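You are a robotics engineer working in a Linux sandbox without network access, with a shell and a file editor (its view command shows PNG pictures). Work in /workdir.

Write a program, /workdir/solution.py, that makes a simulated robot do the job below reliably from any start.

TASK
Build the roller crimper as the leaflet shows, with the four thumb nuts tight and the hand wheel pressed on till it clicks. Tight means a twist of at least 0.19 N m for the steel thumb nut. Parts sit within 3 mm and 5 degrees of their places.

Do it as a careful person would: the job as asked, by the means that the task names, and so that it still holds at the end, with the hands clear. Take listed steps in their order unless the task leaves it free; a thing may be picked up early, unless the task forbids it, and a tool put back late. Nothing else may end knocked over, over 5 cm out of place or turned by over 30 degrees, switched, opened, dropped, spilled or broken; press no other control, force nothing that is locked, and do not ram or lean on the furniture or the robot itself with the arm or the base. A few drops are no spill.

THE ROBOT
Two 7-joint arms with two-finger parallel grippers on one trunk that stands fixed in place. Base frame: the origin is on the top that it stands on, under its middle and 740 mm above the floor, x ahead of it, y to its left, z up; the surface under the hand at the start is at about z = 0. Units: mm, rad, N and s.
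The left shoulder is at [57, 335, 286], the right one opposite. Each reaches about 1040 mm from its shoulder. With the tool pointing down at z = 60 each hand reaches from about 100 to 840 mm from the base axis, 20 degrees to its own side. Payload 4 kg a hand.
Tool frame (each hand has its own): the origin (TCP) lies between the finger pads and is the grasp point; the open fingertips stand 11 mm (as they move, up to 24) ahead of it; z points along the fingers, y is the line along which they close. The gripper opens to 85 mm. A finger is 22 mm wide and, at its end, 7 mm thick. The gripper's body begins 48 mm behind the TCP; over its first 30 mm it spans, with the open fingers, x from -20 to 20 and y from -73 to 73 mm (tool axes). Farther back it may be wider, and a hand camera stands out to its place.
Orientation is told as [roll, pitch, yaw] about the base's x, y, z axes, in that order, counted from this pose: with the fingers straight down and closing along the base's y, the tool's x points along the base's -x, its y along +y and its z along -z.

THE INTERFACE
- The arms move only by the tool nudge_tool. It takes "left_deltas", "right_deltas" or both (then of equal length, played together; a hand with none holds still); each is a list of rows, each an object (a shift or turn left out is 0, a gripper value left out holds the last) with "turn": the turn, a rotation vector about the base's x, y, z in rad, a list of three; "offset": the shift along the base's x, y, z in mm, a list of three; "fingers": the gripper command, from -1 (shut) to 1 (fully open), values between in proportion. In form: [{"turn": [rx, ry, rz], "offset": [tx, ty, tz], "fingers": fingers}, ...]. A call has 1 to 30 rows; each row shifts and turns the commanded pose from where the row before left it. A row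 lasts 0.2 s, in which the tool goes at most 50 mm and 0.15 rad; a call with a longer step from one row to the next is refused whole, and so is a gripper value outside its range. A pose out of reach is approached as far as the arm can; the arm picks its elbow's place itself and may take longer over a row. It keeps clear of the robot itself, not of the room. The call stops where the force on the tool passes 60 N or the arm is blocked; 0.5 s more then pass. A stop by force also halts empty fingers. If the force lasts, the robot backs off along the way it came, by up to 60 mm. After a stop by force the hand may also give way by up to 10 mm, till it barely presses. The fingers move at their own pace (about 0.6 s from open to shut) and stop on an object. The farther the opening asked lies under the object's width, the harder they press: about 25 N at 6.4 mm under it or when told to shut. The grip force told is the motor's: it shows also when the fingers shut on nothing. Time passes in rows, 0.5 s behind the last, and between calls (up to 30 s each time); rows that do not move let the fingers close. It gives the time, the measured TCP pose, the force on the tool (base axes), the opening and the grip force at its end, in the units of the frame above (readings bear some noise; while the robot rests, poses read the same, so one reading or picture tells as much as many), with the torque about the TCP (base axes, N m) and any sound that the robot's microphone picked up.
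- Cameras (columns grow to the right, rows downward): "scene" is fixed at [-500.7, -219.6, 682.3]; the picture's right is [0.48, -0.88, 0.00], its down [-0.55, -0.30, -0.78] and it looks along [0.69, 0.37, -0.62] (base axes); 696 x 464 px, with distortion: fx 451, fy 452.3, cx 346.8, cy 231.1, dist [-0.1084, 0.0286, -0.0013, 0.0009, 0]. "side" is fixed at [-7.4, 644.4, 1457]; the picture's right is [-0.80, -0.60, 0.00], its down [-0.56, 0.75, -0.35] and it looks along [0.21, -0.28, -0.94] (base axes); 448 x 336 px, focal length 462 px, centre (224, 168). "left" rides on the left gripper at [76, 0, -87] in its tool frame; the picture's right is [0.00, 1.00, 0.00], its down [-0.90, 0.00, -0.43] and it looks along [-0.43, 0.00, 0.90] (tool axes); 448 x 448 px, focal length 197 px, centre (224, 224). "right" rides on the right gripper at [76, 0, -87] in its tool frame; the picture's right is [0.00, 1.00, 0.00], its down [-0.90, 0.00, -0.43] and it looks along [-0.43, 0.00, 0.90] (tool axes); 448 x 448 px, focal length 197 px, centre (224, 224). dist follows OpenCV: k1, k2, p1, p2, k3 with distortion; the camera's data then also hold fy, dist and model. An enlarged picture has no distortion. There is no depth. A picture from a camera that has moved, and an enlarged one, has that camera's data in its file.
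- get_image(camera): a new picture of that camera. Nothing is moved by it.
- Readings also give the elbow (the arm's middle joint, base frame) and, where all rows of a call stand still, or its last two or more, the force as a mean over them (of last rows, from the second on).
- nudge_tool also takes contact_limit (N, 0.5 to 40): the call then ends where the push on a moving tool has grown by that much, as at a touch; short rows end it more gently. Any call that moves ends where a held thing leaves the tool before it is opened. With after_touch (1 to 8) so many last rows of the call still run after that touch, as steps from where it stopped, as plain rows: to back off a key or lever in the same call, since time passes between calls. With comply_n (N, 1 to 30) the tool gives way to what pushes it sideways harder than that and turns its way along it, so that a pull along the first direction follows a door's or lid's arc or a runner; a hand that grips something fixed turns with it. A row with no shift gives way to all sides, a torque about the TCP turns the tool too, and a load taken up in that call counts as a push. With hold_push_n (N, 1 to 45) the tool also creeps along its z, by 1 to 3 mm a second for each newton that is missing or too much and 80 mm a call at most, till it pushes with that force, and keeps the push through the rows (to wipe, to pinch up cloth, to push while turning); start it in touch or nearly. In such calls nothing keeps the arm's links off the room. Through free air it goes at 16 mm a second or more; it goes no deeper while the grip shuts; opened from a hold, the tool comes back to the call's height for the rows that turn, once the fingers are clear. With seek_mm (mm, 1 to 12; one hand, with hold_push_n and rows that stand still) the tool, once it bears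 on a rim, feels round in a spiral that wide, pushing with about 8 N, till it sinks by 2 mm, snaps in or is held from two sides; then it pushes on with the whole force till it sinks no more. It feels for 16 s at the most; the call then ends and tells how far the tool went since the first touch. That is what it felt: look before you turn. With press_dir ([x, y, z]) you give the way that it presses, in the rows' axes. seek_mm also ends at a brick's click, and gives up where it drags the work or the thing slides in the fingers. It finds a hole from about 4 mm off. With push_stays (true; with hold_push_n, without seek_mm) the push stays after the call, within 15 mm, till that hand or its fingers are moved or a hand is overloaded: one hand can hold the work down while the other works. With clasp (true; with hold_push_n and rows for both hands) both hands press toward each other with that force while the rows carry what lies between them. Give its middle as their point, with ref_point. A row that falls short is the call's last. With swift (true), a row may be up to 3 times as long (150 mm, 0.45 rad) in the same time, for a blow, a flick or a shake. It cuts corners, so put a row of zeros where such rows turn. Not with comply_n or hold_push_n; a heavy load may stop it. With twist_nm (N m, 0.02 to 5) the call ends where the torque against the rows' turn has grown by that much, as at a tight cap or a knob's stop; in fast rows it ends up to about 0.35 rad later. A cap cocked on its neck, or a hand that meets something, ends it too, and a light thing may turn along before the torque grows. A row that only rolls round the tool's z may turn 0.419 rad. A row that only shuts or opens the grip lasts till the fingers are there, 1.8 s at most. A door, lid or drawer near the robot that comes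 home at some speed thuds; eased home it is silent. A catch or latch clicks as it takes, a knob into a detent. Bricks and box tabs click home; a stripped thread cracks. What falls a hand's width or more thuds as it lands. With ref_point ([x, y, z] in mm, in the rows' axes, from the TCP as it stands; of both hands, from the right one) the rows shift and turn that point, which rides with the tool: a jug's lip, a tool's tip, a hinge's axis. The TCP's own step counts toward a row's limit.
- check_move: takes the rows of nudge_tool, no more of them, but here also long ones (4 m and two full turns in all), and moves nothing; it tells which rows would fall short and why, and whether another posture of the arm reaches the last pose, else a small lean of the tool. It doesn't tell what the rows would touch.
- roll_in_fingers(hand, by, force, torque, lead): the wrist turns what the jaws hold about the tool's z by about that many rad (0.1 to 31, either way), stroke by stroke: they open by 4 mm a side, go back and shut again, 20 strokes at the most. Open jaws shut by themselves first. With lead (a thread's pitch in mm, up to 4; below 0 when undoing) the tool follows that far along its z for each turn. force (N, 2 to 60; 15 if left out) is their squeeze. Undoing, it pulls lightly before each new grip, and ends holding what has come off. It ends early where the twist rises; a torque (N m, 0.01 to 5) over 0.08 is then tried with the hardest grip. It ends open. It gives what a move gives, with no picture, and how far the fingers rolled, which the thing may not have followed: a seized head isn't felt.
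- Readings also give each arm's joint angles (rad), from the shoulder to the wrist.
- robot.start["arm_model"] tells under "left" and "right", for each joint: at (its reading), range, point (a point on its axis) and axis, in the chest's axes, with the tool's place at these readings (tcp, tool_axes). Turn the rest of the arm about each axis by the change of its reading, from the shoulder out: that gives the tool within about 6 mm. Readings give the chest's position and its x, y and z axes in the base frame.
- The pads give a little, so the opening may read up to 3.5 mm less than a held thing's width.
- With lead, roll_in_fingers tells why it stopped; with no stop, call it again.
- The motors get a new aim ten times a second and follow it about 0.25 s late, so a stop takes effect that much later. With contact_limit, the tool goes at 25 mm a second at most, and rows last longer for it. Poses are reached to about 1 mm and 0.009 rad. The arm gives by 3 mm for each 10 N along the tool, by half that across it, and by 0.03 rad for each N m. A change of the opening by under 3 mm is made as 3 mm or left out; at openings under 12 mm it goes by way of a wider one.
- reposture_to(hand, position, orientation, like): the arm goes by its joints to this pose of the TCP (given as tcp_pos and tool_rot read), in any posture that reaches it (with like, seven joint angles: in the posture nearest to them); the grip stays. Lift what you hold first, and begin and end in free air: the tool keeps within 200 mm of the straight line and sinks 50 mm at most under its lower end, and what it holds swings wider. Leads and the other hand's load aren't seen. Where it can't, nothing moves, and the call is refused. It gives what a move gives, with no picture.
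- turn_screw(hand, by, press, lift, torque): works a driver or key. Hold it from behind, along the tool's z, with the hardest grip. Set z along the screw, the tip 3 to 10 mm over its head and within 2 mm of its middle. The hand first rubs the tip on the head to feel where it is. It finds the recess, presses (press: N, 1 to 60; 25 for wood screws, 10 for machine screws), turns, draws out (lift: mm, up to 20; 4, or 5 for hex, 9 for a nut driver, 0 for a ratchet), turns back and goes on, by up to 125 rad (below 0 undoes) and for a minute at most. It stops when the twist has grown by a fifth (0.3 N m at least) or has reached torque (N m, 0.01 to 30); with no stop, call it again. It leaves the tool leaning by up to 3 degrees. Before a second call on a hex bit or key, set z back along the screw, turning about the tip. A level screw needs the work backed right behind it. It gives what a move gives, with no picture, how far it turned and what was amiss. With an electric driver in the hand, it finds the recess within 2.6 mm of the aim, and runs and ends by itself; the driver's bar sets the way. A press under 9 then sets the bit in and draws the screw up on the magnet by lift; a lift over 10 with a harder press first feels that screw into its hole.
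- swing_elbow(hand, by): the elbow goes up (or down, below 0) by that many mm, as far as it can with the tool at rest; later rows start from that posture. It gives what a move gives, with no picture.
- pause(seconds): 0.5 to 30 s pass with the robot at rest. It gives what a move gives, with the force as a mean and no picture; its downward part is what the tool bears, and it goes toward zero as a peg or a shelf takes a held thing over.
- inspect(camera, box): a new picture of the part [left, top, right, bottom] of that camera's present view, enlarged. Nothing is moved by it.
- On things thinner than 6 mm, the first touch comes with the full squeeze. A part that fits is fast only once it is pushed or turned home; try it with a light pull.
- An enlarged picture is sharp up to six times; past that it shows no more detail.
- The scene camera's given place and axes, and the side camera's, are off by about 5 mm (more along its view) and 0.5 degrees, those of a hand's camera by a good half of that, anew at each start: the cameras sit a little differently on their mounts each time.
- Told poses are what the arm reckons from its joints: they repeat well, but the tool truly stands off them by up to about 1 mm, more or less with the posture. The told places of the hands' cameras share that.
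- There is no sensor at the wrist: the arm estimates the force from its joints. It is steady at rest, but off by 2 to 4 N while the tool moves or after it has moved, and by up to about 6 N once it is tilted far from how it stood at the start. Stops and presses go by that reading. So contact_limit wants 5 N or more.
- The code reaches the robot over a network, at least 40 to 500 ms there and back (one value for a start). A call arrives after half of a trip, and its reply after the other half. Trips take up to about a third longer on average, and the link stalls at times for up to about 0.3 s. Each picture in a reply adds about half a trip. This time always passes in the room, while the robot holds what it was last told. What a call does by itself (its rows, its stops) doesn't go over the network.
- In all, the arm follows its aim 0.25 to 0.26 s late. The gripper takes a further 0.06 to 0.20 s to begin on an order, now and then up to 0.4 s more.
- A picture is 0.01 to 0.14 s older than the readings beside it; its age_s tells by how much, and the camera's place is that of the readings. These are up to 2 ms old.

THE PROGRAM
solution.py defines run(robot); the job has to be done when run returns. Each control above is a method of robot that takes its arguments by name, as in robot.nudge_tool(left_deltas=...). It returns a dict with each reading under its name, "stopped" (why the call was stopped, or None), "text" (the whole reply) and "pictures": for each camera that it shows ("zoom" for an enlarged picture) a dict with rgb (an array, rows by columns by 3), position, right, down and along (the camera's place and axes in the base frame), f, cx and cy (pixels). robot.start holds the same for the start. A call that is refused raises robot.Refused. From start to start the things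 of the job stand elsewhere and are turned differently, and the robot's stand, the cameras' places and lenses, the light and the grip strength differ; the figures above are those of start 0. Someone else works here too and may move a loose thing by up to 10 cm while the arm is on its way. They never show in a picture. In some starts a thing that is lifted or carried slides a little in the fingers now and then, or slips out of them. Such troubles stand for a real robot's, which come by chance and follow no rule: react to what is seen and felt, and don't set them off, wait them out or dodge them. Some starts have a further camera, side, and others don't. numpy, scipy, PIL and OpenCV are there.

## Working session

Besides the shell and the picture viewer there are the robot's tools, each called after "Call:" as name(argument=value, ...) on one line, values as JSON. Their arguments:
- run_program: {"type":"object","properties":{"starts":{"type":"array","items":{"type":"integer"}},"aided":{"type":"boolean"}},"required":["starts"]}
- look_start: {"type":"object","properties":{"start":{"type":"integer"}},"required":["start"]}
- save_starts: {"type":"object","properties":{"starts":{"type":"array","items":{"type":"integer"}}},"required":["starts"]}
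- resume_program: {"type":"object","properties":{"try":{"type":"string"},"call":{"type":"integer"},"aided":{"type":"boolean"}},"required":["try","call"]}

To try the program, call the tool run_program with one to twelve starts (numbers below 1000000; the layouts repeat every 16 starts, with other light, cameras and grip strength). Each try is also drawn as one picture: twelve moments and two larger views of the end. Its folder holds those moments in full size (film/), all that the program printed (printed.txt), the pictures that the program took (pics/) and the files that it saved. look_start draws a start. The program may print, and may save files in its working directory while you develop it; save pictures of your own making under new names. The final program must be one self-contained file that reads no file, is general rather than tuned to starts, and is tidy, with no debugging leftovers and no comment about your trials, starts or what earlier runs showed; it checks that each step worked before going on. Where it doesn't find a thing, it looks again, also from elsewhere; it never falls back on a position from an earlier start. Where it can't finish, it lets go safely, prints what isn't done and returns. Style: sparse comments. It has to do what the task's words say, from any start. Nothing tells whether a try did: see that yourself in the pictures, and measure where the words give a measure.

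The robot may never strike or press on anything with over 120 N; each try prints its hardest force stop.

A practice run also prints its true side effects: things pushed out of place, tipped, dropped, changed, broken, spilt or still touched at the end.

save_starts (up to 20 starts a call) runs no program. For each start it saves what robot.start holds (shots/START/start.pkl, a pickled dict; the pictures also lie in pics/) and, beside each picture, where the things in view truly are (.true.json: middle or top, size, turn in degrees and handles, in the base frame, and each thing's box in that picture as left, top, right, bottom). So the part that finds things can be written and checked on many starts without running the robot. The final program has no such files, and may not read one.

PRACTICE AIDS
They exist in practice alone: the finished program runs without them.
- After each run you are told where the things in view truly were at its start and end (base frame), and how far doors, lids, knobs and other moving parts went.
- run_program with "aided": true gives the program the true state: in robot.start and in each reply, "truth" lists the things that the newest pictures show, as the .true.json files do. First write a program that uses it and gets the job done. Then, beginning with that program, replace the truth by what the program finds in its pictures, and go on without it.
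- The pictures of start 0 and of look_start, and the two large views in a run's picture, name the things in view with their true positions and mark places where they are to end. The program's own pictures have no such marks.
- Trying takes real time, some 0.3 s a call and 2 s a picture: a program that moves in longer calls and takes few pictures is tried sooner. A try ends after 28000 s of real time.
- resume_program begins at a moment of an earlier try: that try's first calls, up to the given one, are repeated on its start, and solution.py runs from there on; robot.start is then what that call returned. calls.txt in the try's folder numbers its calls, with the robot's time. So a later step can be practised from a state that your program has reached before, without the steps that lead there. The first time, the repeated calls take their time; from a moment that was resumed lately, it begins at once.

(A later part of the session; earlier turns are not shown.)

```bash
cd /workdir; cat src/70_handle.py src/80_job.py
```

```text
# ---------------------------------------------------------------- taking and setting down

def lean(T):
    return np.arccos(np.clip(abs(T[2, 2]), 0, 1))


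def over(T):
    return shift(z=20) @ T @ shift(z=-100)


def squared(grasp, ideal):
    """A part's pose in the tool's frame after the closing fingers have centred it and squared it to them."""
    return pose(grasp[:3, 3] * [1, 0, 1], (turn(rotvec(grasp @ inv(ideal)) * EY) @ ideal)[:3, :3])


@dataclass
class Plan:
    """A way to pick a part up; a useful one brings it to a seat or turns it toward upright."""
    cost: float
    arm: Arm
    part: Part
    grasp: np.ndarray
    span: float
    useful: bool
    back: np.ndarray = None
    opening: float = 85

    @property
    def tool(self):
        return self.part.pose @ self.grasp

    @property
    def hover(self):
        return shift(*self.back) @ self.tool


class Handling(Survey):
    """Picks parts up and knows how they lie in the hand."""

    def __init__(self, robot):
        super().__init__(robot)
        self.mishaps = []

    def afloat(self, T, widths):
        """Whether the hand at this pose is clear of the table, the plate and the cradles."""
        ground = [box((0, 0, -50), (2000, 2000, 50)), *self.stands()]
        return min(spacing(ground, hand(round(width), corners=True), T) for width in widths) > .8

    def delivery(self, arm, kind, grasp, width, seats, least=.3):
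        """The easiest way to bring a part, held so, to one of the seats: (cost, seat, spin) or None."""
        options, least, scenery = [], least + 4.5 * (kind is WHEEL), self.scenery()
        for seat, spin in itertools.product(seats, kind.symmetries()):
            T = self.plate @ seat @ spin @ grasp
            cost = strain(arm.side, T) + 3 * lean(T) if lean(T) < .65 and width < 60 else np.inf
            if cost < np.inf:
                options.append((cost + (strain(arm.side, facing(arm.side, T[:3, 3])) if kind is NUT else 0), seat, spin, T))
        for cost, seat, spin, T in sorted(options, key=lambda option: option[0])[:12]:
            poses = [shift(z=rise) @ T for rise in (0, 20, 45, STUD_TOP + 45 - seat[2, 3])]
            if cost < np.inf and self.room(arm, poses, width + 6, scenery) > least:
                return cost, seat, spin
        return None

    def approach(self, plan, others):
        """Settles how far back the hand starts and how wide it opens; gives what that adds to the cost."""
        arm, body, rigid = plan.arm, beads(plan.part.solids()), self.fixtures + self.built()
        if self.room(arm, [plan.tool], plan.span + 8, others) < 2 or not self.afloat(plan.tool, [plan.span]):
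            return np.inf
        for _ in range(4):
            if self.room(arm, [plan.hover], plan.span + 14, rigid) > 14 and spacing(rigid, body, shift(*plan.back)) > 12:
                break
            plan.back = 1.25 * plan.back
        steps = np.linspace(0, 1, int(norm(plan.back) / 25) + 2) ** 1.5
        poses = [shift(*k * plan.back) @ plan.tool for k in steps]
        if min(spacing(rigid, body, shift(*k * plan.back)) for k in steps) < min(spacing(rigid, body), 0) - 1.5:
            return np.inf
        for spare in (14, 8):
            plan.opening = min(plan.span + spare, 85)
            room = self.room(arm, poses, plan.opening, others) if self.afloat(plan.tool, [plan.opening]) else 0
            if room > 6:
                break
        if room < 2 or strain(arm.side, plan.hover) == np.inf:
            return np.inf
        shoulder = SHOULDERS[self.other(arm).side]
        return .3 * max(9 - room, 0) + .5 * max(14 - self.room(arm, poses, plan.span, self.fixtures), 0) + \
            .12 * max(70 - self.room(arm, [plan.tool, plan.hover], 40, [rod(shoulder, shoulder + 400 * EZ, 55)]), 0)

    def plan(self, part):
        """The best way to pick a part up, or None."""
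        kind, options, best = part.kind, [], None
        threaded = spacing(self.built(), beads(part.solids())) < -1.5
        for (grasp, width, cost, turning), arm in itertools.product(grasps(part), self.arms):
            plan = Plan(cost + (0 if part.upright or turning else 6), arm, part, grasp, width, turning)
            T = plan.tool
            plan.back = (EZ if threaded else -T[:3, 2]) * (125 if kind.size[0] > 100 else 82) / max(-T[2, 2], .7)
            plan.cost += strain(arm.side, T)
            if plan.cost < np.inf:
                apart = [gap(other, T) for side, other in self.mishaps if side == arm.side]
                plan.cost += 4 * sum(mm < 10 and angle < .3 for mm, angle in apart)
                options.append(plan)
        others, seats = self.scenery(but=part), self.vacant(kind)
        for plan in sorted(options, key=lambda plan: plan.cost):
            if best and plan.cost > best.cost - .3:
                break
            plan.cost += self.approach(plan, others)
            if plan.cost < (best.cost if best else np.inf) and part.upright:
                way = self.delivery(plan.arm, kind, plan.grasp, plan.span, seats)
                plan.cost, plan.useful = plan.cost + (way[0] if way else 6), bool(way)
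            if plan.cost < (best.cost if best else np.inf):
                best = plan
        return best

    def measure(self, arm, part):
        """A close look at a loose part; False if it is not where it was."""
        kind, margin = part.kind, 14 + .1 * part.kind.size[0]
        view = self.look(arm, part.solids(), margin)
        found = matches(view, kind, part.pose[:3, 3], margin, .2)[:1] if part.upright else []
        view.hide(self.built())
        yaws = np.arange(-4, 5) * 2 / kind.size[0]
        if part.upright:
            yaws = {WHEEL: np.arange(0, 2 * np.pi, .07), DRIVE: np.r_[yaws, yaws + np.pi], NUT: [0], BUSH: [0]}.get(kind, yaws)
        poses = [about(T[:3, 3], turn(yaw * EZ)) @ T for T in [part.pose] + [T for _, T in found] for yaw in yaws]
        T = sweep([view], kind, poses, grid(np.arange(-7, 8), np.arange(-7, 8), [0]), 1)[0]
        spread = [3, 3, .5, .02, .02, .05] if part.askew else [5, 5, .01, 1e-4, 1e-4, .08 if len(yaws) > 1 else 1e-4]
        T, share, _ = fit([view], kind.outline, T, spread, 1.5)
        if part.upright and (pointing(view, kind, T) if kind in (DRIVE, WHEEL) else T[:3, 0] @ part.pose[:3, 0]) < 0:
            T = T @ turn(np.pi * EZ)
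        trace(self, 'fitted', view, kind, T, share, found and found[0][0], T[:3, 3] - part.pose[:3, 3])  #dbg
        if share < (.42 if part.score == 1 or (found and found[0][0] > .5) else .6):
            return False
        part.pose, part.score = T, 1.
        return True

    def take(self, plan):
        """Picks a part up from just above it; False if that did not work."""
        arm, part = plan.arm, plan.part
        arm.line(blend(plan.tool, plan.hover, .55), width=plan.opening)
        arm.aim = arm.pose
        for limit in (7, 10):
            if gap(arm.pose, plan.tool)[0] > 3:
                arm.line(plan.tool, 4, contact_limit=limit)
        if gap(arm.pose, plan.tool)[0] > 3:
            return False
        arm.grip(0)
        tell(arm, 'shut')  #dbg
        if not -4 < arm.width - plan.span < (5 if part.askew else 2.5):
            arm.grip(plan.opening)
            return False
        if part.kind.cradled:
            self.cradles.setdefault(part.kind, part.cradle())
        self.loose.remove(part)
        arm.part, arm.span = part, plan.span
        arm.grasp = squared(inv(arm.pose) @ part.pose, inv(plan.grasp))
        if part.kind is WHEEL and gap(part.pose, self.plate @ SEATS[WHEEL][0])[0] < 14:
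            arm.line(shift(*25 * self.plate[:3, 0]) @ arm.aim, 4)
        arm.line(shift(z=12 if part.kind.cradled else 4) @ arm.aim, 6)
        return True

    def in_hand(self, arm):
        """Measures how the part lies in the fingers, where it may have slid."""
        kind, T, axes = arm.part.kind, arm.held, arm.pose[:3, :3].T
        view = self.look(arm, moved(T, kind.solids()), 12, of_load=True)
        spin = 1e-4 if kind.form == 'ring' else .015
        near = sweep([view], kind, [T], grid(np.arange(-4, 4.1, .5), (-.7, 0, .7), [0]) @ axes, .7)[0]
        near = fit([view], kind.outline, near, [2, 2, .6, .005, .01, spin], 1.5, T)
        tilted = [arm.pose @ turn(a * min(2 / kind.size[0], .05) * EY) @ arm.grasp for a in range(-8, 9)]
        slid = sweep([view], kind, tilted, grid(np.arange(-10, 11), [0], np.arange(-6, 11)) @ axes, 1)[0]
        slid = fit([view], kind.outline, slid, [2, 2, 2, .01, .03, spin], 1.5, T)
        for tag, f in (('in hand', near), ('slid', slid)):  #dbg
            trace(self, tag, view, kind, f.pose, f.share, (inv(T) @ f.pose)[:3, 3], 1000 * rotvec(inv(T) @ f.pose))  #dbg
        best = slid if slid.share > near.share + .1 else near
        if best.share > .4:
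            arm.grasp = inv(arm.pose) @ best.pose

    def fetch(self, kind):
        """Returns an arm that holds a part of this kind; one that has fallen or lies on the plate goes first."""
        def urgency(part):
            return 20 * (not part.upright or part.pose[2, 3] > kind.rest + 4) + 5 * min(part.score, .8)

        for _ in range(4):
            plans = list(filter(None, (self.plan(part) for part in self.loose if part.kind is kind)))
            if not plans:
                self.loose = [part for part in self.loose if part.kind is not kind]
                raise Lost(f'the {kind.name} is out of reach')
            plan = min(plans, key=lambda plan: plan.cost - urgency(plan.part))
            arm, part, hover = plan.arm, plan.part, plan.hover
            print('plan', kind.name, arm.side, part.pose[:3, 3].round(), round(plan.cost, 2), round(lean(plan.tool), 2), plan.opening, plan.useful, plan.back.round())  #dbg
            self.mishaps.append((arm.side, plan.tool))
            with self.visit(arm, hover, plan.tool, plan.opening):
                if not self.measure(arm, part):
                    self.mishaps.pop()
                    break
                apart, angle = gap(plan.hover, hover)
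                if apart > 8 or angle > .15:
                    self.mishaps.pop()
                elif self.take(plan):
                    self.mishaps.pop()
                    return arm
                else:
                    break
        self.loose.remove(part)
        raise Astray(f'the {kind.name} could not be picked up where it lay', part.pose[:3, 3])

    def free_places(self, arm):
        """Poses on the open table in which this arm can set its part down, the most helpful first."""
        def awkward(cell):
            reach = max(abs(norm((cell - shoulder)[:2]) - 430) for shoulder in SHOULDERS.values())
            return reach + .6 * norm(cell - self.plate[:3, 3])

        kind, scenery = arm.part.kind, self.scenery()
        room = distance(scenery + self.stands(), self.cells)
        cells = [(awkward(cell) - min(gap, 110), cell) for cell, gap in zip(self.cells, room)
                 if gap > 22 + kind.half[0] and distance(self.fixtures, cell[None] + 90 * EZ)[0] > 80]
        cells = [cell for _, cell in sorted(cells, key=lambda item: item[0])[:80:2]]
        ups = [kind.face(-(turn(tilt * EY) @ arm.grasp)[2, :3]) for tilt in (0, .6, -.6)]
        for up in sorted({tuple(up.round(3)): up for up in reversed(ups)}.values(),
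                         key=lambda up: kind.turns(up) + (arm.grasp[2, :3] @ up) / 2):
            rest = kind.laid(np.eye(4), 0, up)
            for i, cell in enumerate(cells):
                places = [shift(*cell[:2]) @ turn(yaw * EZ) @ rest for yaw in np.arange(12) * np.pi / 6]
                place = sorted(places, key=lambda T: strain(arm.side, T @ inv(arm.grasp)))[i % 3]
                T = place @ inv(arm.grasp)
                if strain(arm.side, T) < np.inf and self.afloat(shift(z=1.5) @ T, [arm.span]) and \
                        self.room(arm, [T, over(T)], arm.span + 10, scenery) > 12:
                    yield place

    def set_down(self, arm, place):
        goal = place @ inv(arm.grasp)
        with self.visit(arm, over(goal), goal):
            arm.line(shift(z=20) @ goal)
            for limit in (6, 9, 12):
                if arm.pose[2, 3] > goal[2, 3] + 2.5:
                    arm.line(shift(z=-12) @ goal, 3, contact_limit=limit)
            tell(arm, f'set down {arm.pose[2, 3] - goal[2, 3]:.1f}')  #dbg
            sure = not arm.part.askew and abs(arm.pose[2, 3] - goal[2, 3]) < 4
            part = arm.let_go(12)
        if not sure:
            raise Astray(f'the {part.kind.name} needs a new look', place[:3, 3])
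        self.loose.append(Part(part.kind, part.kind.tidy(place)))

    def pass_on(self, arm):
        """Sets the part down where a new grip helps it on, or else wherever there is room."""
        kind, places = arm.part.kind, []
        for place in itertools.islice(self.free_places(arm), 30):
            if self.way(arm, over(place @ inv(arm.grasp)), alone=True):
                places.append(place)
                plan = self.plan(Part(kind, kind.tidy(place)))
                if plan and plan.useful:
                    print('pass on', place[:3, 3], place[2, :3])  #dbg
                    return self.set_down(arm, place)
        if not places:
            raise Trouble(f'there is no place to put the {kind.name} down')
        self.set_down(arm, places[0])


# ---------------------------------------------------------------- the job

def entry(kind, seat):
    """How far above its seat a part is when it meets the studs, pins or grooves."""
    if kind.form == 'roller':
        return kind.half[1]
    return (PIN_TOP if kind in (TABLE, STOP) else STUD_TOP) - seat[2, 3] + kind.half[2]


class Job(Handling):

    def __init__(self, robot):
        super().__init__(robot)
        self.lead = None

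    def sight_plate(self, arm):
        """The plate's pose as this hand's camera sees it from where it is."""
        view = self.look(arm, moved(self.plate, [SLAB]), 5)
        view.hide([solid for part in self.fitted + self.loose for solid in part.solids()])
        T, share, _ = fit([view], plate_outline, self.plate, [2, 2, .01, 1e-5, 1e-5, .01], 2.5)
        d = inv(self.plate) @ T  #dbg
        trace(self, 'plate', view, None, T, share, d[:2, 3], 1000 * rotvec(d)[2:])  #dbg
        return T if share > .5 else self.plate

    def insert(self, arm, target, height):
        """Lowers the held part onto its target; height is where it must find its way in."""
        def left():
            return (inv(target) @ arm.held)[2, 3]

        def lower(limit):
            arm.line(shift(z=depth - 3 - left()) @ arm.aim, 3, contact_limit=limit)
            tell(arm, f'  on {(inv(target) @ arm.held)[:3, 3]}')  #dbg

        kind = arm.part.kind
        depth = height - 3.5 if kind is NUT else 2
        around = [(2 * np.cos(a), 2 * np.sin(a)) for a in np.arange(4) * np.pi / 2]
        for x, y in [(0, 0), *([(x, 0) for x in (2, -2, 4, -4)] if kind.form == 'roller' else around)]:
            goal = target @ shift(x, y) @ inv(arm.held) @ arm.aim
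            arm.line(shift(z=height + 4) @ goal, 10)
            arm.line(shift(z=height - 8 if kind is NUT else -1.5) @ goal, 2 if kind is NUT else 4, contact_limit=8)
            tell(arm, f'insert {x:.1f} {y:.1f} left {(inv(target) @ arm.held)[:3, 3]}')  #dbg
            for _ in range(3):
                if left() > depth:
                    lower(12)
                before = left()
                if depth < before < height + 3:
                    arm.push(8, -EZ, seek_mm=2)
                    tell(arm, f'  seek {(inv(target) @ arm.held)[:3, 3]}')  #dbg
                if left() < depth + .5:
                    return
                if left() > before - 1.5:
                    break
            arm.line(shift(z=height + 4 - left()) @ arm.aim, 10)
        raise Trouble(f'the {kind.name} does not go on')

    def tighten(self, arm, target, rise):
        """Runs down a nut that sits so far above its target, turns it as hard as the fingers can and tests it."""
        def roll(by, torque):
            nonlocal rolled
            grip = target @ shift(z=max(rise - rolled / (2 * np.pi), 0) + NUT.half[2] - NUT.bite + fingertip(NUT.size[0]))
            arm.line(facing(arm.side, grip[:3, 3], -1.3))
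            arm.use('roll_in_fingers', by=by, force=20, torque=torque, lead=1)
            rolled += arm.reply['fingers rolled']
            if arm.reply['stopped'] or by < 7: print(f'   rolled {rolled:.1f} of {rise:.1f} q {arm.q}', torque, arm.reply['stopped'])  #dbg
            return 'torque' in (arm.reply['stopped'] or '')

        rolled = 0
        for _ in range(4):
            for _ in range(6 if rolled < 30 else 2):
                if roll(7.5, .3):
                    break
            roll(1.5, .45)
            if roll(1, .25) and rolled > 2 * np.pi * (rise - 3):
                return
        raise Astray('a thumb nut does not come tight', target[:3, 3])

    def press_on(self, arm, target):
        """Slides the wheel over the drive roller's stub and presses until it clicks."""
        def left():
            return (inv(target) @ arm.held)[0, 3]

        out = target[:3, 0]
        goal = target @ inv(arm.held) @ arm.aim
        arm.line(shift(*17 * out) @ goal, 10)
        arm.line(shift(*-3 * out) @ goal, 2, contact_limit=7)
        tell(arm, f'wheel {(inv(target) @ arm.held)[:3, 3]}')  #dbg
        if left() > 6:
            arm.push(10, -out, seek_mm=5)
            tell(arm, f'seek {(inv(target) @ arm.held)[:3, 3]}')  #dbg
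        for force in (15, 22, 30, 38):
            if 'heard' in arm.reply['text'] or left() > 8:
                break
            arm.push(force, -out, 8)
            tell(arm, f'press {force} {(inv(target) @ arm.held)[:3, 3]}')  #dbg
        if 'heard' not in arm.reply['text'] or left() > 8:
            arm.line(shift(*(20 - left()) * out) @ arm.aim, 4)
            raise Trouble('the hand wheel does not click on')
        # The press has taken up the roller's end play.
        arm.settle(shift(*2.2 * out) @ arm.pose)
        tell(arm, f'settled {(inv(target) @ arm.held)[:3, 3]}')  #dbg

    def seen_seated(self, arm, part):
        kind = part.kind
        view = self.look(arm, part.solids(), 12)
        view.hide(self.built())
        T = sweep([view], kind, [part.pose], grid(*[np.arange(-4, 5)] * 2, [0]), 1)[0]
        T, share, _ = fit([view], kind.outline, T, [2, 2, 1, .01, .01, 1e-4 if kind.form == 'ring' else .02], 1.5)
        d = inv(part.pose) @ T  #dbg
        trace(self, 'confirm', view, kind, T, share, d[:3, 3], 1000 * rotvec(d))  #dbg
        return share > .45 and gap(T, part.pose)[0] < 6

    def claim(self, kind):
        """Takes care of a part that is found lying in a vacant seat; False if there is none."""
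        for part, seat in itertools.product(self.loose, self.vacant(kind)):
            target = self.plate @ seat
            off = inv(target) @ part.pose
            rise = np.clip(off[2, 3], 0, entry(kind, seat)) if kind is NUT else 0
            if part.kind is kind and kind is not WHEEL and norm(off[:3, 3] - rise * EZ) < 3.5 and off[2, 2] > .98 and \
                    (kind.form == 'ring' or abs(off[0, 0]) > .99):
                print('claim', off[:3, 3])  #dbg
                self.loose.remove(part)
                if kind is NUT:
                    top = target[:3, 3] + 70 * EZ
                    arm = min(self.arms, key=lambda arm: strain(arm.side, facing(arm.side, top)))
                    with self.visit(arm, facing(arm.side, top, -1.3), facing(arm.side, target[:3, 3]), 35):
                        self.tighten(arm, self.sight_plate(arm) @ seat, rise)
                self.fitted.append(Part(kind, target))
                return True
        return False

    def deliver(self, arm, seat, spin):
        """Brings the held part to a seat and fits it there."""
        kind = arm.part.kind
        goal = self.plate @ seat @ spin @ inv(arm.grasp)
        height, top = entry(kind, seat), STUD_TOP + 28 - seat[2, 3] + kind.half[2]
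        if kind is WHEEL:
            height, goal = -4, shift(*24 * self.plate[:3, 0]) @ goal
        with self.visit(arm, shift(z=top) @ goal, goal):
            arm.line(shift(z=height + 12) @ goal, 20, rest=1)
            self.in_hand(arm)
            if not self.delivery(arm, kind, inv(arm.grasp), arm.span, [seat], -2):
                return
            target = self.sight_plate(arm) @ seat @ spin
            if kind is WHEEL:
                self.press_on(arm, target)
            else:
                self.insert(arm, target, height)
            arm.let_go(10 if kind is NUT else 8)
            if kind is NUT:
                self.tighten(arm, target, (inv(target) @ arm.held)[2, 3])
        part = Part(kind, self.plate @ seat)
        if kind not in (NUT, WHEEL) and not self.seen_seated(arm, part):
            raise Astray(f'the {kind.name} is not seen in its seat', part.pose[:3, 3])
        self.fitted.append(part)

    def advance(self, kind):
        """Fits one part, or at least brings it a step nearer to that."""
        arm = next((arm for arm in self.arms if arm.part), None)
        if not arm:
            lead, self.lead = self.lead, None
            if lead is not None or not any(part.kind is kind for part in self.loose):
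                self.hunt(kind, self.plate[:3, 3] if lead is None else lead)
            if self.claim(kind):
                return
            arm = self.fetch(kind)
        way = arm.part.upright and self.delivery(arm, kind, inv(arm.grasp), arm.span, self.vacant(kind))
        if way:
            self.deliver(arm, *way[1:])
        else:
            self.pass_on(arm)

    def step(self, kind):
        """Fills the seats of one kind of part."""
        losses = 0
        for _ in range(14 + 3 * kind.count):
            if not self.vacant(kind):
                return
            try:
                mark(self, kind.name)  #dbg
                self.advance(kind)
            except (Trouble, self.robot.Refused) as trouble:
                print(f'Trying again: {trouble}.')
                self.lead = getattr(trouble, 'place', self.lead)
                losses += isinstance(trouble, Lost)
                if losses > 3:
                    break
        if self.vacant(kind):
            raise Trouble(f'the {kind.name} could not be fitted')

    def prepare(self):
        for view in self.get_bearings():
            self.note(view)
        for arm in self.arms:
            self.calibrate(arm)
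        self.take_stock()

    def finish(self):
        """Sets down what is still held, and takes the hands well away from the work."""
        for arm in self.arms:
            try:
                if arm.part:
                    self.pass_on(arm)
                self.park(arm, self.built())
            except (Trouble, self.robot.Refused) as trouble:
                print(f'While finishing: {trouble}.')


def run(robot):
    job = Job(robot)
    try:
        job.prepare()
        for kind in SEATS:
            job.step(kind)
        print('The roller crimper is built.')
    except (Trouble, robot.Refused) as trouble:
        undone = [kind.name for kind in SEATS if job.plate is None or job.vacant(kind)]
        print(f'Stopped: {trouble}. Not fitted: {", ".join(undone)}.')
    job.finish()
```

```bash
cd /workdir; cat build.sh resume.sh tmp/dbg.py tmp/x5.py tmp/x6.py tmp/quick.py tmp/drop.py tmp/lib.py tmp/v5.py tmp/ed.py; ls runs | tail -20
```

```text
#!/bin/bash
# usage: build.sh [dev files appended]
cd /workdir; cat src/*.py "$@" > solution.py; python3 -c "compile(open('solution.py').read(),'s','exec')" && wc -l solution.py
#!/bin/bash
# usage: resume.sh run call devfile   -> embeds saved state
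cd /workdir; python3 - "$1" "$2" > tmp/_state.py <<'EOP'
import pickle,sys
print("\nCALL = %s\nSTATE = pickle.loads(bytes.fromhex('%s'))"%(sys.argv[2],pickle.dumps(pickle.load(open(f'runs/{sys.argv[1]}/states.pkl','rb'))[int(sys.argv[2])]).hex()))
EOP
./build.sh tmp/dbg.py tmp/_state.py tmp/x5.py "${@:3}"


import pickle, time
np.set_printoptions(suppress=True, precision=2, linewidth=170)
LOG = []
def tell(arm, tag):
    r = arm.reply
    print('  ', tag, r['time_s'], 'err', (arm.pose[:3,3]-arm.aim[:3,3]).round(1), (1000*rotvec(arm.pose@inv(arm.aim))).round(), 'z', arm.pose[2,3], 'F', arm.force, 'w', arm.width, (r['stopped'] or '')[:110], [l for l in r['text'].split('\n') if not l.startswith(('left', 'right', 'chest', 'time', 'stopped'))] or '')
def trace(b, tag, v, kind, T, *info):
    print('  ', tag, len(LOG), *[np.round(i, 2) if not isinstance(i, (str, list)) else i for i in info])
    png = None if LOG and getattr(v, 'logged', None) is not None else cv2.imencode('.png', v.rgb.astype(np.uint8))[1].tobytes()
    if png: v.logged = len(LOG)
    LOG.append(dict(tag=tag, kind=kind and kind.name, T=T, info=info, png=png, src=v.logged, view=dict(told=v.told, pose=v.pose, f=v.f, centre=v.centre, bulge=v.bulge, size=v.size, table=v.table, blind=list(v.blind))))
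def dump(b):
    pickle.dump(LOG, open('log.pkl', 'wb'))
def state(b):
    return dict(plate=b.plate, edges=b.edges, fixtures=list(b.fixtures), walls=b.walls, perches=b.perches, cradles={k.name: s for k, s in b.cradles.items()}, tints=b.tints,
        arms=[(a.mount, a.part and pk(a.part), a.grasp, a.span, a.aim) for a in b.arms], lead=b.lead, mishaps=list(b.mishaps),
        loose=[pk(p) for p in b.loose], fitted=[pk(p) for p in b.fitted])
def pk(p): return p.kind.name, p.pose, p.score, p.askew
def unpk(t): return Part({k.name: k for k in SEATS}[t[0]], *t[1:])
def restore(b, s):
    K = {k.name: k for k in SEATS}
    b.plate, b.edges, b.fixtures, b.walls, b.tints = s['plate'], s['edges'], s['fixtures'], s['walls'], s['tints']
    b.loose, b.fitted = ([unpk(t) for t in s[key]] for key in ('loose', 'fitted'))
    for a, (m, n, g, w, aim) in zip(b.arms, s['arms']):
        a.mount, a.part, a.grasp, a.span, a.aim = m, n and (Part(K[n], np.eye(4)) if isinstance(n, str) else unpk(n)), g, w, aim
    b.cradles = {K[n]: c for n, c in s.get('cradles', {}).items()}; b.perches = s['perches']; b.lead = s.get('lead'); b.mishaps = s.get('mishaps', [])
class Counted:
    def __init__(self, robot, n=0): self.robot, self.n, self.start, self.Refused = robot, n, robot.start, robot.Refused
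    def __getattr__(self, name):
        def call(**k):
            self.n += 1
            return getattr(self.robot, name)(**k)
        return call
STATES = {}
def mark(b, tag):
    STATES[b.robot.n] = state(b); pickle.dump(STATES, open('states.pkl', 'wb')); print('##', tag, 'call', b.robot.n, 't', max(a.reply['time_s'] for a in b.arms))


def logged(b, work):
    import contextlib, traceback
    with open('log.txt', 'w', buffering=1) as f, contextlib.redirect_stdout(f):
        try: work(); print('DONE')
        except Exception as e: traceback.print_exc(file=f); print('FAILED', repr(e))
    dump(b)
    L = open('log.txt').read().split('\n')
    print('\n'.join([l[:90] for l in L if l.startswith('Trying')][:4] + L[-2:-1]))
def run(robot):
    b = Job(Counted(robot))
    logged(b, lambda: (b.prepare(), [b.step(k) for k in SEATS], b.finish()))


def run(robot):
    b = Job(Counted(robot, CALL)); restore(b, STATE)
    logged(b, lambda: ([b.step(k) for k in SEATS], b.finish()))


Job.tighten = lambda self, arm, target, rise: None


_deliver = Job.deliver
def _dropping(self, arm, seat, spin):
    kind = arm.part.kind
    done = self.__dict__.setdefault('done', set(DONE))
    rng = np.random.default_rng(int(abs(self.robot.start['left_tcp_pos'][0] * 10)) + list(SEATS).index(kind) + SEED)
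    if kind.name in done or rng.random() > CHANCE:
        return _deliver(self, arm, seat, spin)
    done.add(kind.name)
    mode = rng.choice(MODES)
    T = arm.aim
    if mode == 'plate':
        p = carry(self.plate, (rng.uniform(-130, 130), rng.uniform(-70, 70), 200 + kind.half[2]))
        self.travel(arm, facing(arm.side, p, rng.uniform(-1, 1)))
    elif mode == 'seat':
        goal = self.plate @ seat @ spin @ inv(arm.grasp)
        self.travel(arm, shift(z=STUD_TOP + 28 - seat[2, 3] + kind.half[2]) @ goal)
        if kind is not WHEEL:
            self.in_hand(arm)
            goal = self.sight_plate(arm) @ seat @ spin @ inv(arm.grasp)
            arm.line(shift(*rng.normal(0, .7, 2), entry(kind, seat) + rng.uniform(3, 20)) @ goal)
    else:
        arm.line(shift(z=25) @ arm.aim)
    if mode != 'seat':
        T = arm.aim @ turn(np.r_[rng.uniform(-.6, .6), rng.uniform(-.7, .7) if kind.size[0] < 100 else rng.uniform(-.25, .25), 0])
        if self.room(arm, [T], 60, self.scenery()) > 10: arm.line(T)
    print('HARNESS lets go', kind.name, mode, arm.held[:3, 3])
    arm.let_go(14)
    raise Astray('let go ' + kind.name + ' ' + mode, arm.held[:3, 3])
Job.deliver = _dropping
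DONE, SEED, CHANCE, MODES = (), 0, .5, ['lift', 'lift', 'plate', 'seat']
import sys,time,glob; sys.path.insert(0,'/workdir/tmp')
from dev import *
exec(''.join(open(f).read() for f in sorted(glob.glob('/workdir/src/*.py'))))
np.set_printoptions(suppress=True,precision=2,linewidth=170)
def start(i): return pickle.load(open(f'/workdir/shots/{i}/start.pkl','rb'))
def truth(i):
    d={}
    for f in glob.glob(f'/workdir/shots/{i}/pics/*.true.json'):
        for t in json.load(open(f))['things']: d[(t['name'],tuple(t['centre']))]=t
    return list(d.values())
KINDS=list(SEATS); KN={k.name:k for k in KINDS}
def logview(e,mount=None):
    return View(e,e['tint'],e['mount'] if mount is None else mount,moved(e['tcp'],fingers(e['width'])))
def overlay(v,items,k=2,gamma=.7):
    im=cv2.resize((255*(np.clip(v.rgb,0,255)/255)**gamma).astype(np.uint8),None,fx=k,fy=k,interpolation=cv2.INTER_CUBIC)
    for outline,T,col in items:
        p=outline(carry(inv(T),v.eye)).placed(T,v)[0]
        for u in v.project(carry(T,p)): cv2.circle(im,tuple(np.round(((u+.5)*k-.5)*8).astype(int)),8,col,-1,cv2.LINE_AA,3)
    return im
def ol(kind): return lambda eye: part_outline(kind,eye)
class R: pass
def mkview(e):
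    v=View.__new__(View); v.__dict__.update(e); v.rgb=v.rgb.astype(np.float32); v.maps={}; return v
def true_parts(i):
    r=R(); r.start={'truth':truth(i)}; g=dict(globals()); exec(open('/workdir/tmp/x0.py').read(),g); return g['truth_parts'](r)
def survey(path):
    i=int(path.split('start')[1]); r=R(); r.start=start(i); b=Survey(r)
    b.plate,b.edges,b.fixtures,log=pickle.load(open(path+'/views.pkl','rb'))
    return i,b,[mkview(e) for e in log]
def boxes(im,v,parts,k=1,col=(255,0,255)):
    for p in parts:
        if v.sees(p.pose[None,:3,3])[0]:
            u=(v.project(hull_points(p.solids()[0]))*k).astype(np.int32); cv2.polylines(im,[cv2.convexHull(u)],True,col,1)
            cv2.putText(im,p.kind.name.split()[0][:3]+'%.2f'%p.score,tuple(map(int,u.max(0))),0,.35,(0,0,255))
    return im
def getlog(path):
    L=pickle.load(open(path+'/log.pkl','rb'))
    for e in L:
        e['v']=mkview(dict(e['view'],rgb=cv2.imdecode(np.frombuffer(L[e['src']]['png'],np.uint8),1)))
    return L
def label(im,t): cv2.putText(im,t,(4,14),0,.45,(255,0,255),1); return im
def cmap(v,c): return np.repeat((255*v.colours[c]*(.5+.5*v.clear))[...,None],3,2).astype(np.uint8)
# usage: v5.py size run idx...  (examine entries: picture with outline + paint)
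exec(open('/workdir/tmp/lib.py').read())
n=int(sys.argv[1]); ims=[]; C={}
for a in sys.argv[3:]:
    r,i=a.split(':'); L=C.setdefault(r,None) or getlog(f'/workdir/runs/{r}'); C[r]=L; e=L[int(i)]
    im=overlay(e['v'],[(KN[e['kind']].outline,e['T'],(0,255,0))] if e['kind'] else [],n/e['v'].size[0],.85)
    if 'paint' in e:
        p=cv2.resize(cv2.imdecode(np.frombuffer(e['paint'],np.uint8),0),im.shape[1::-1])
        cv2.drawContours(im,cv2.findContours((p>127).astype(np.uint8),cv2.RETR_LIST,cv2.CHAIN_APPROX_NONE)[0],-1,(255,0,255),1)
    ims.append(label(im,f"{a} {e['tag']}"))
show(ims,int(sys.argv[2]))
def sub(path, *pairs):
    path='/workdir/'+path; s=open(path).read()
    for a,b in pairs:
        assert a in s,(path,a)
        s=s.replace(a,b)
    open(path,'w').write(s)
def between(path,a,b,new):
    path='/workdir/'+path; s=open(path).read(); i=s.index(a); j=len(s) if b is None else s.index(b,i)
    open(path,'w').write(s[:i]+new+s[j:])
023_start9
024_start9
025_start0
025_start1
025_start10
025_start11
025_start12
025_start13
025_start14
025_start3
025_start4
025_start6
025_start7
025_start9
026_start1
026_start2
026_start4
026_start5
026_start7
026_start9
```

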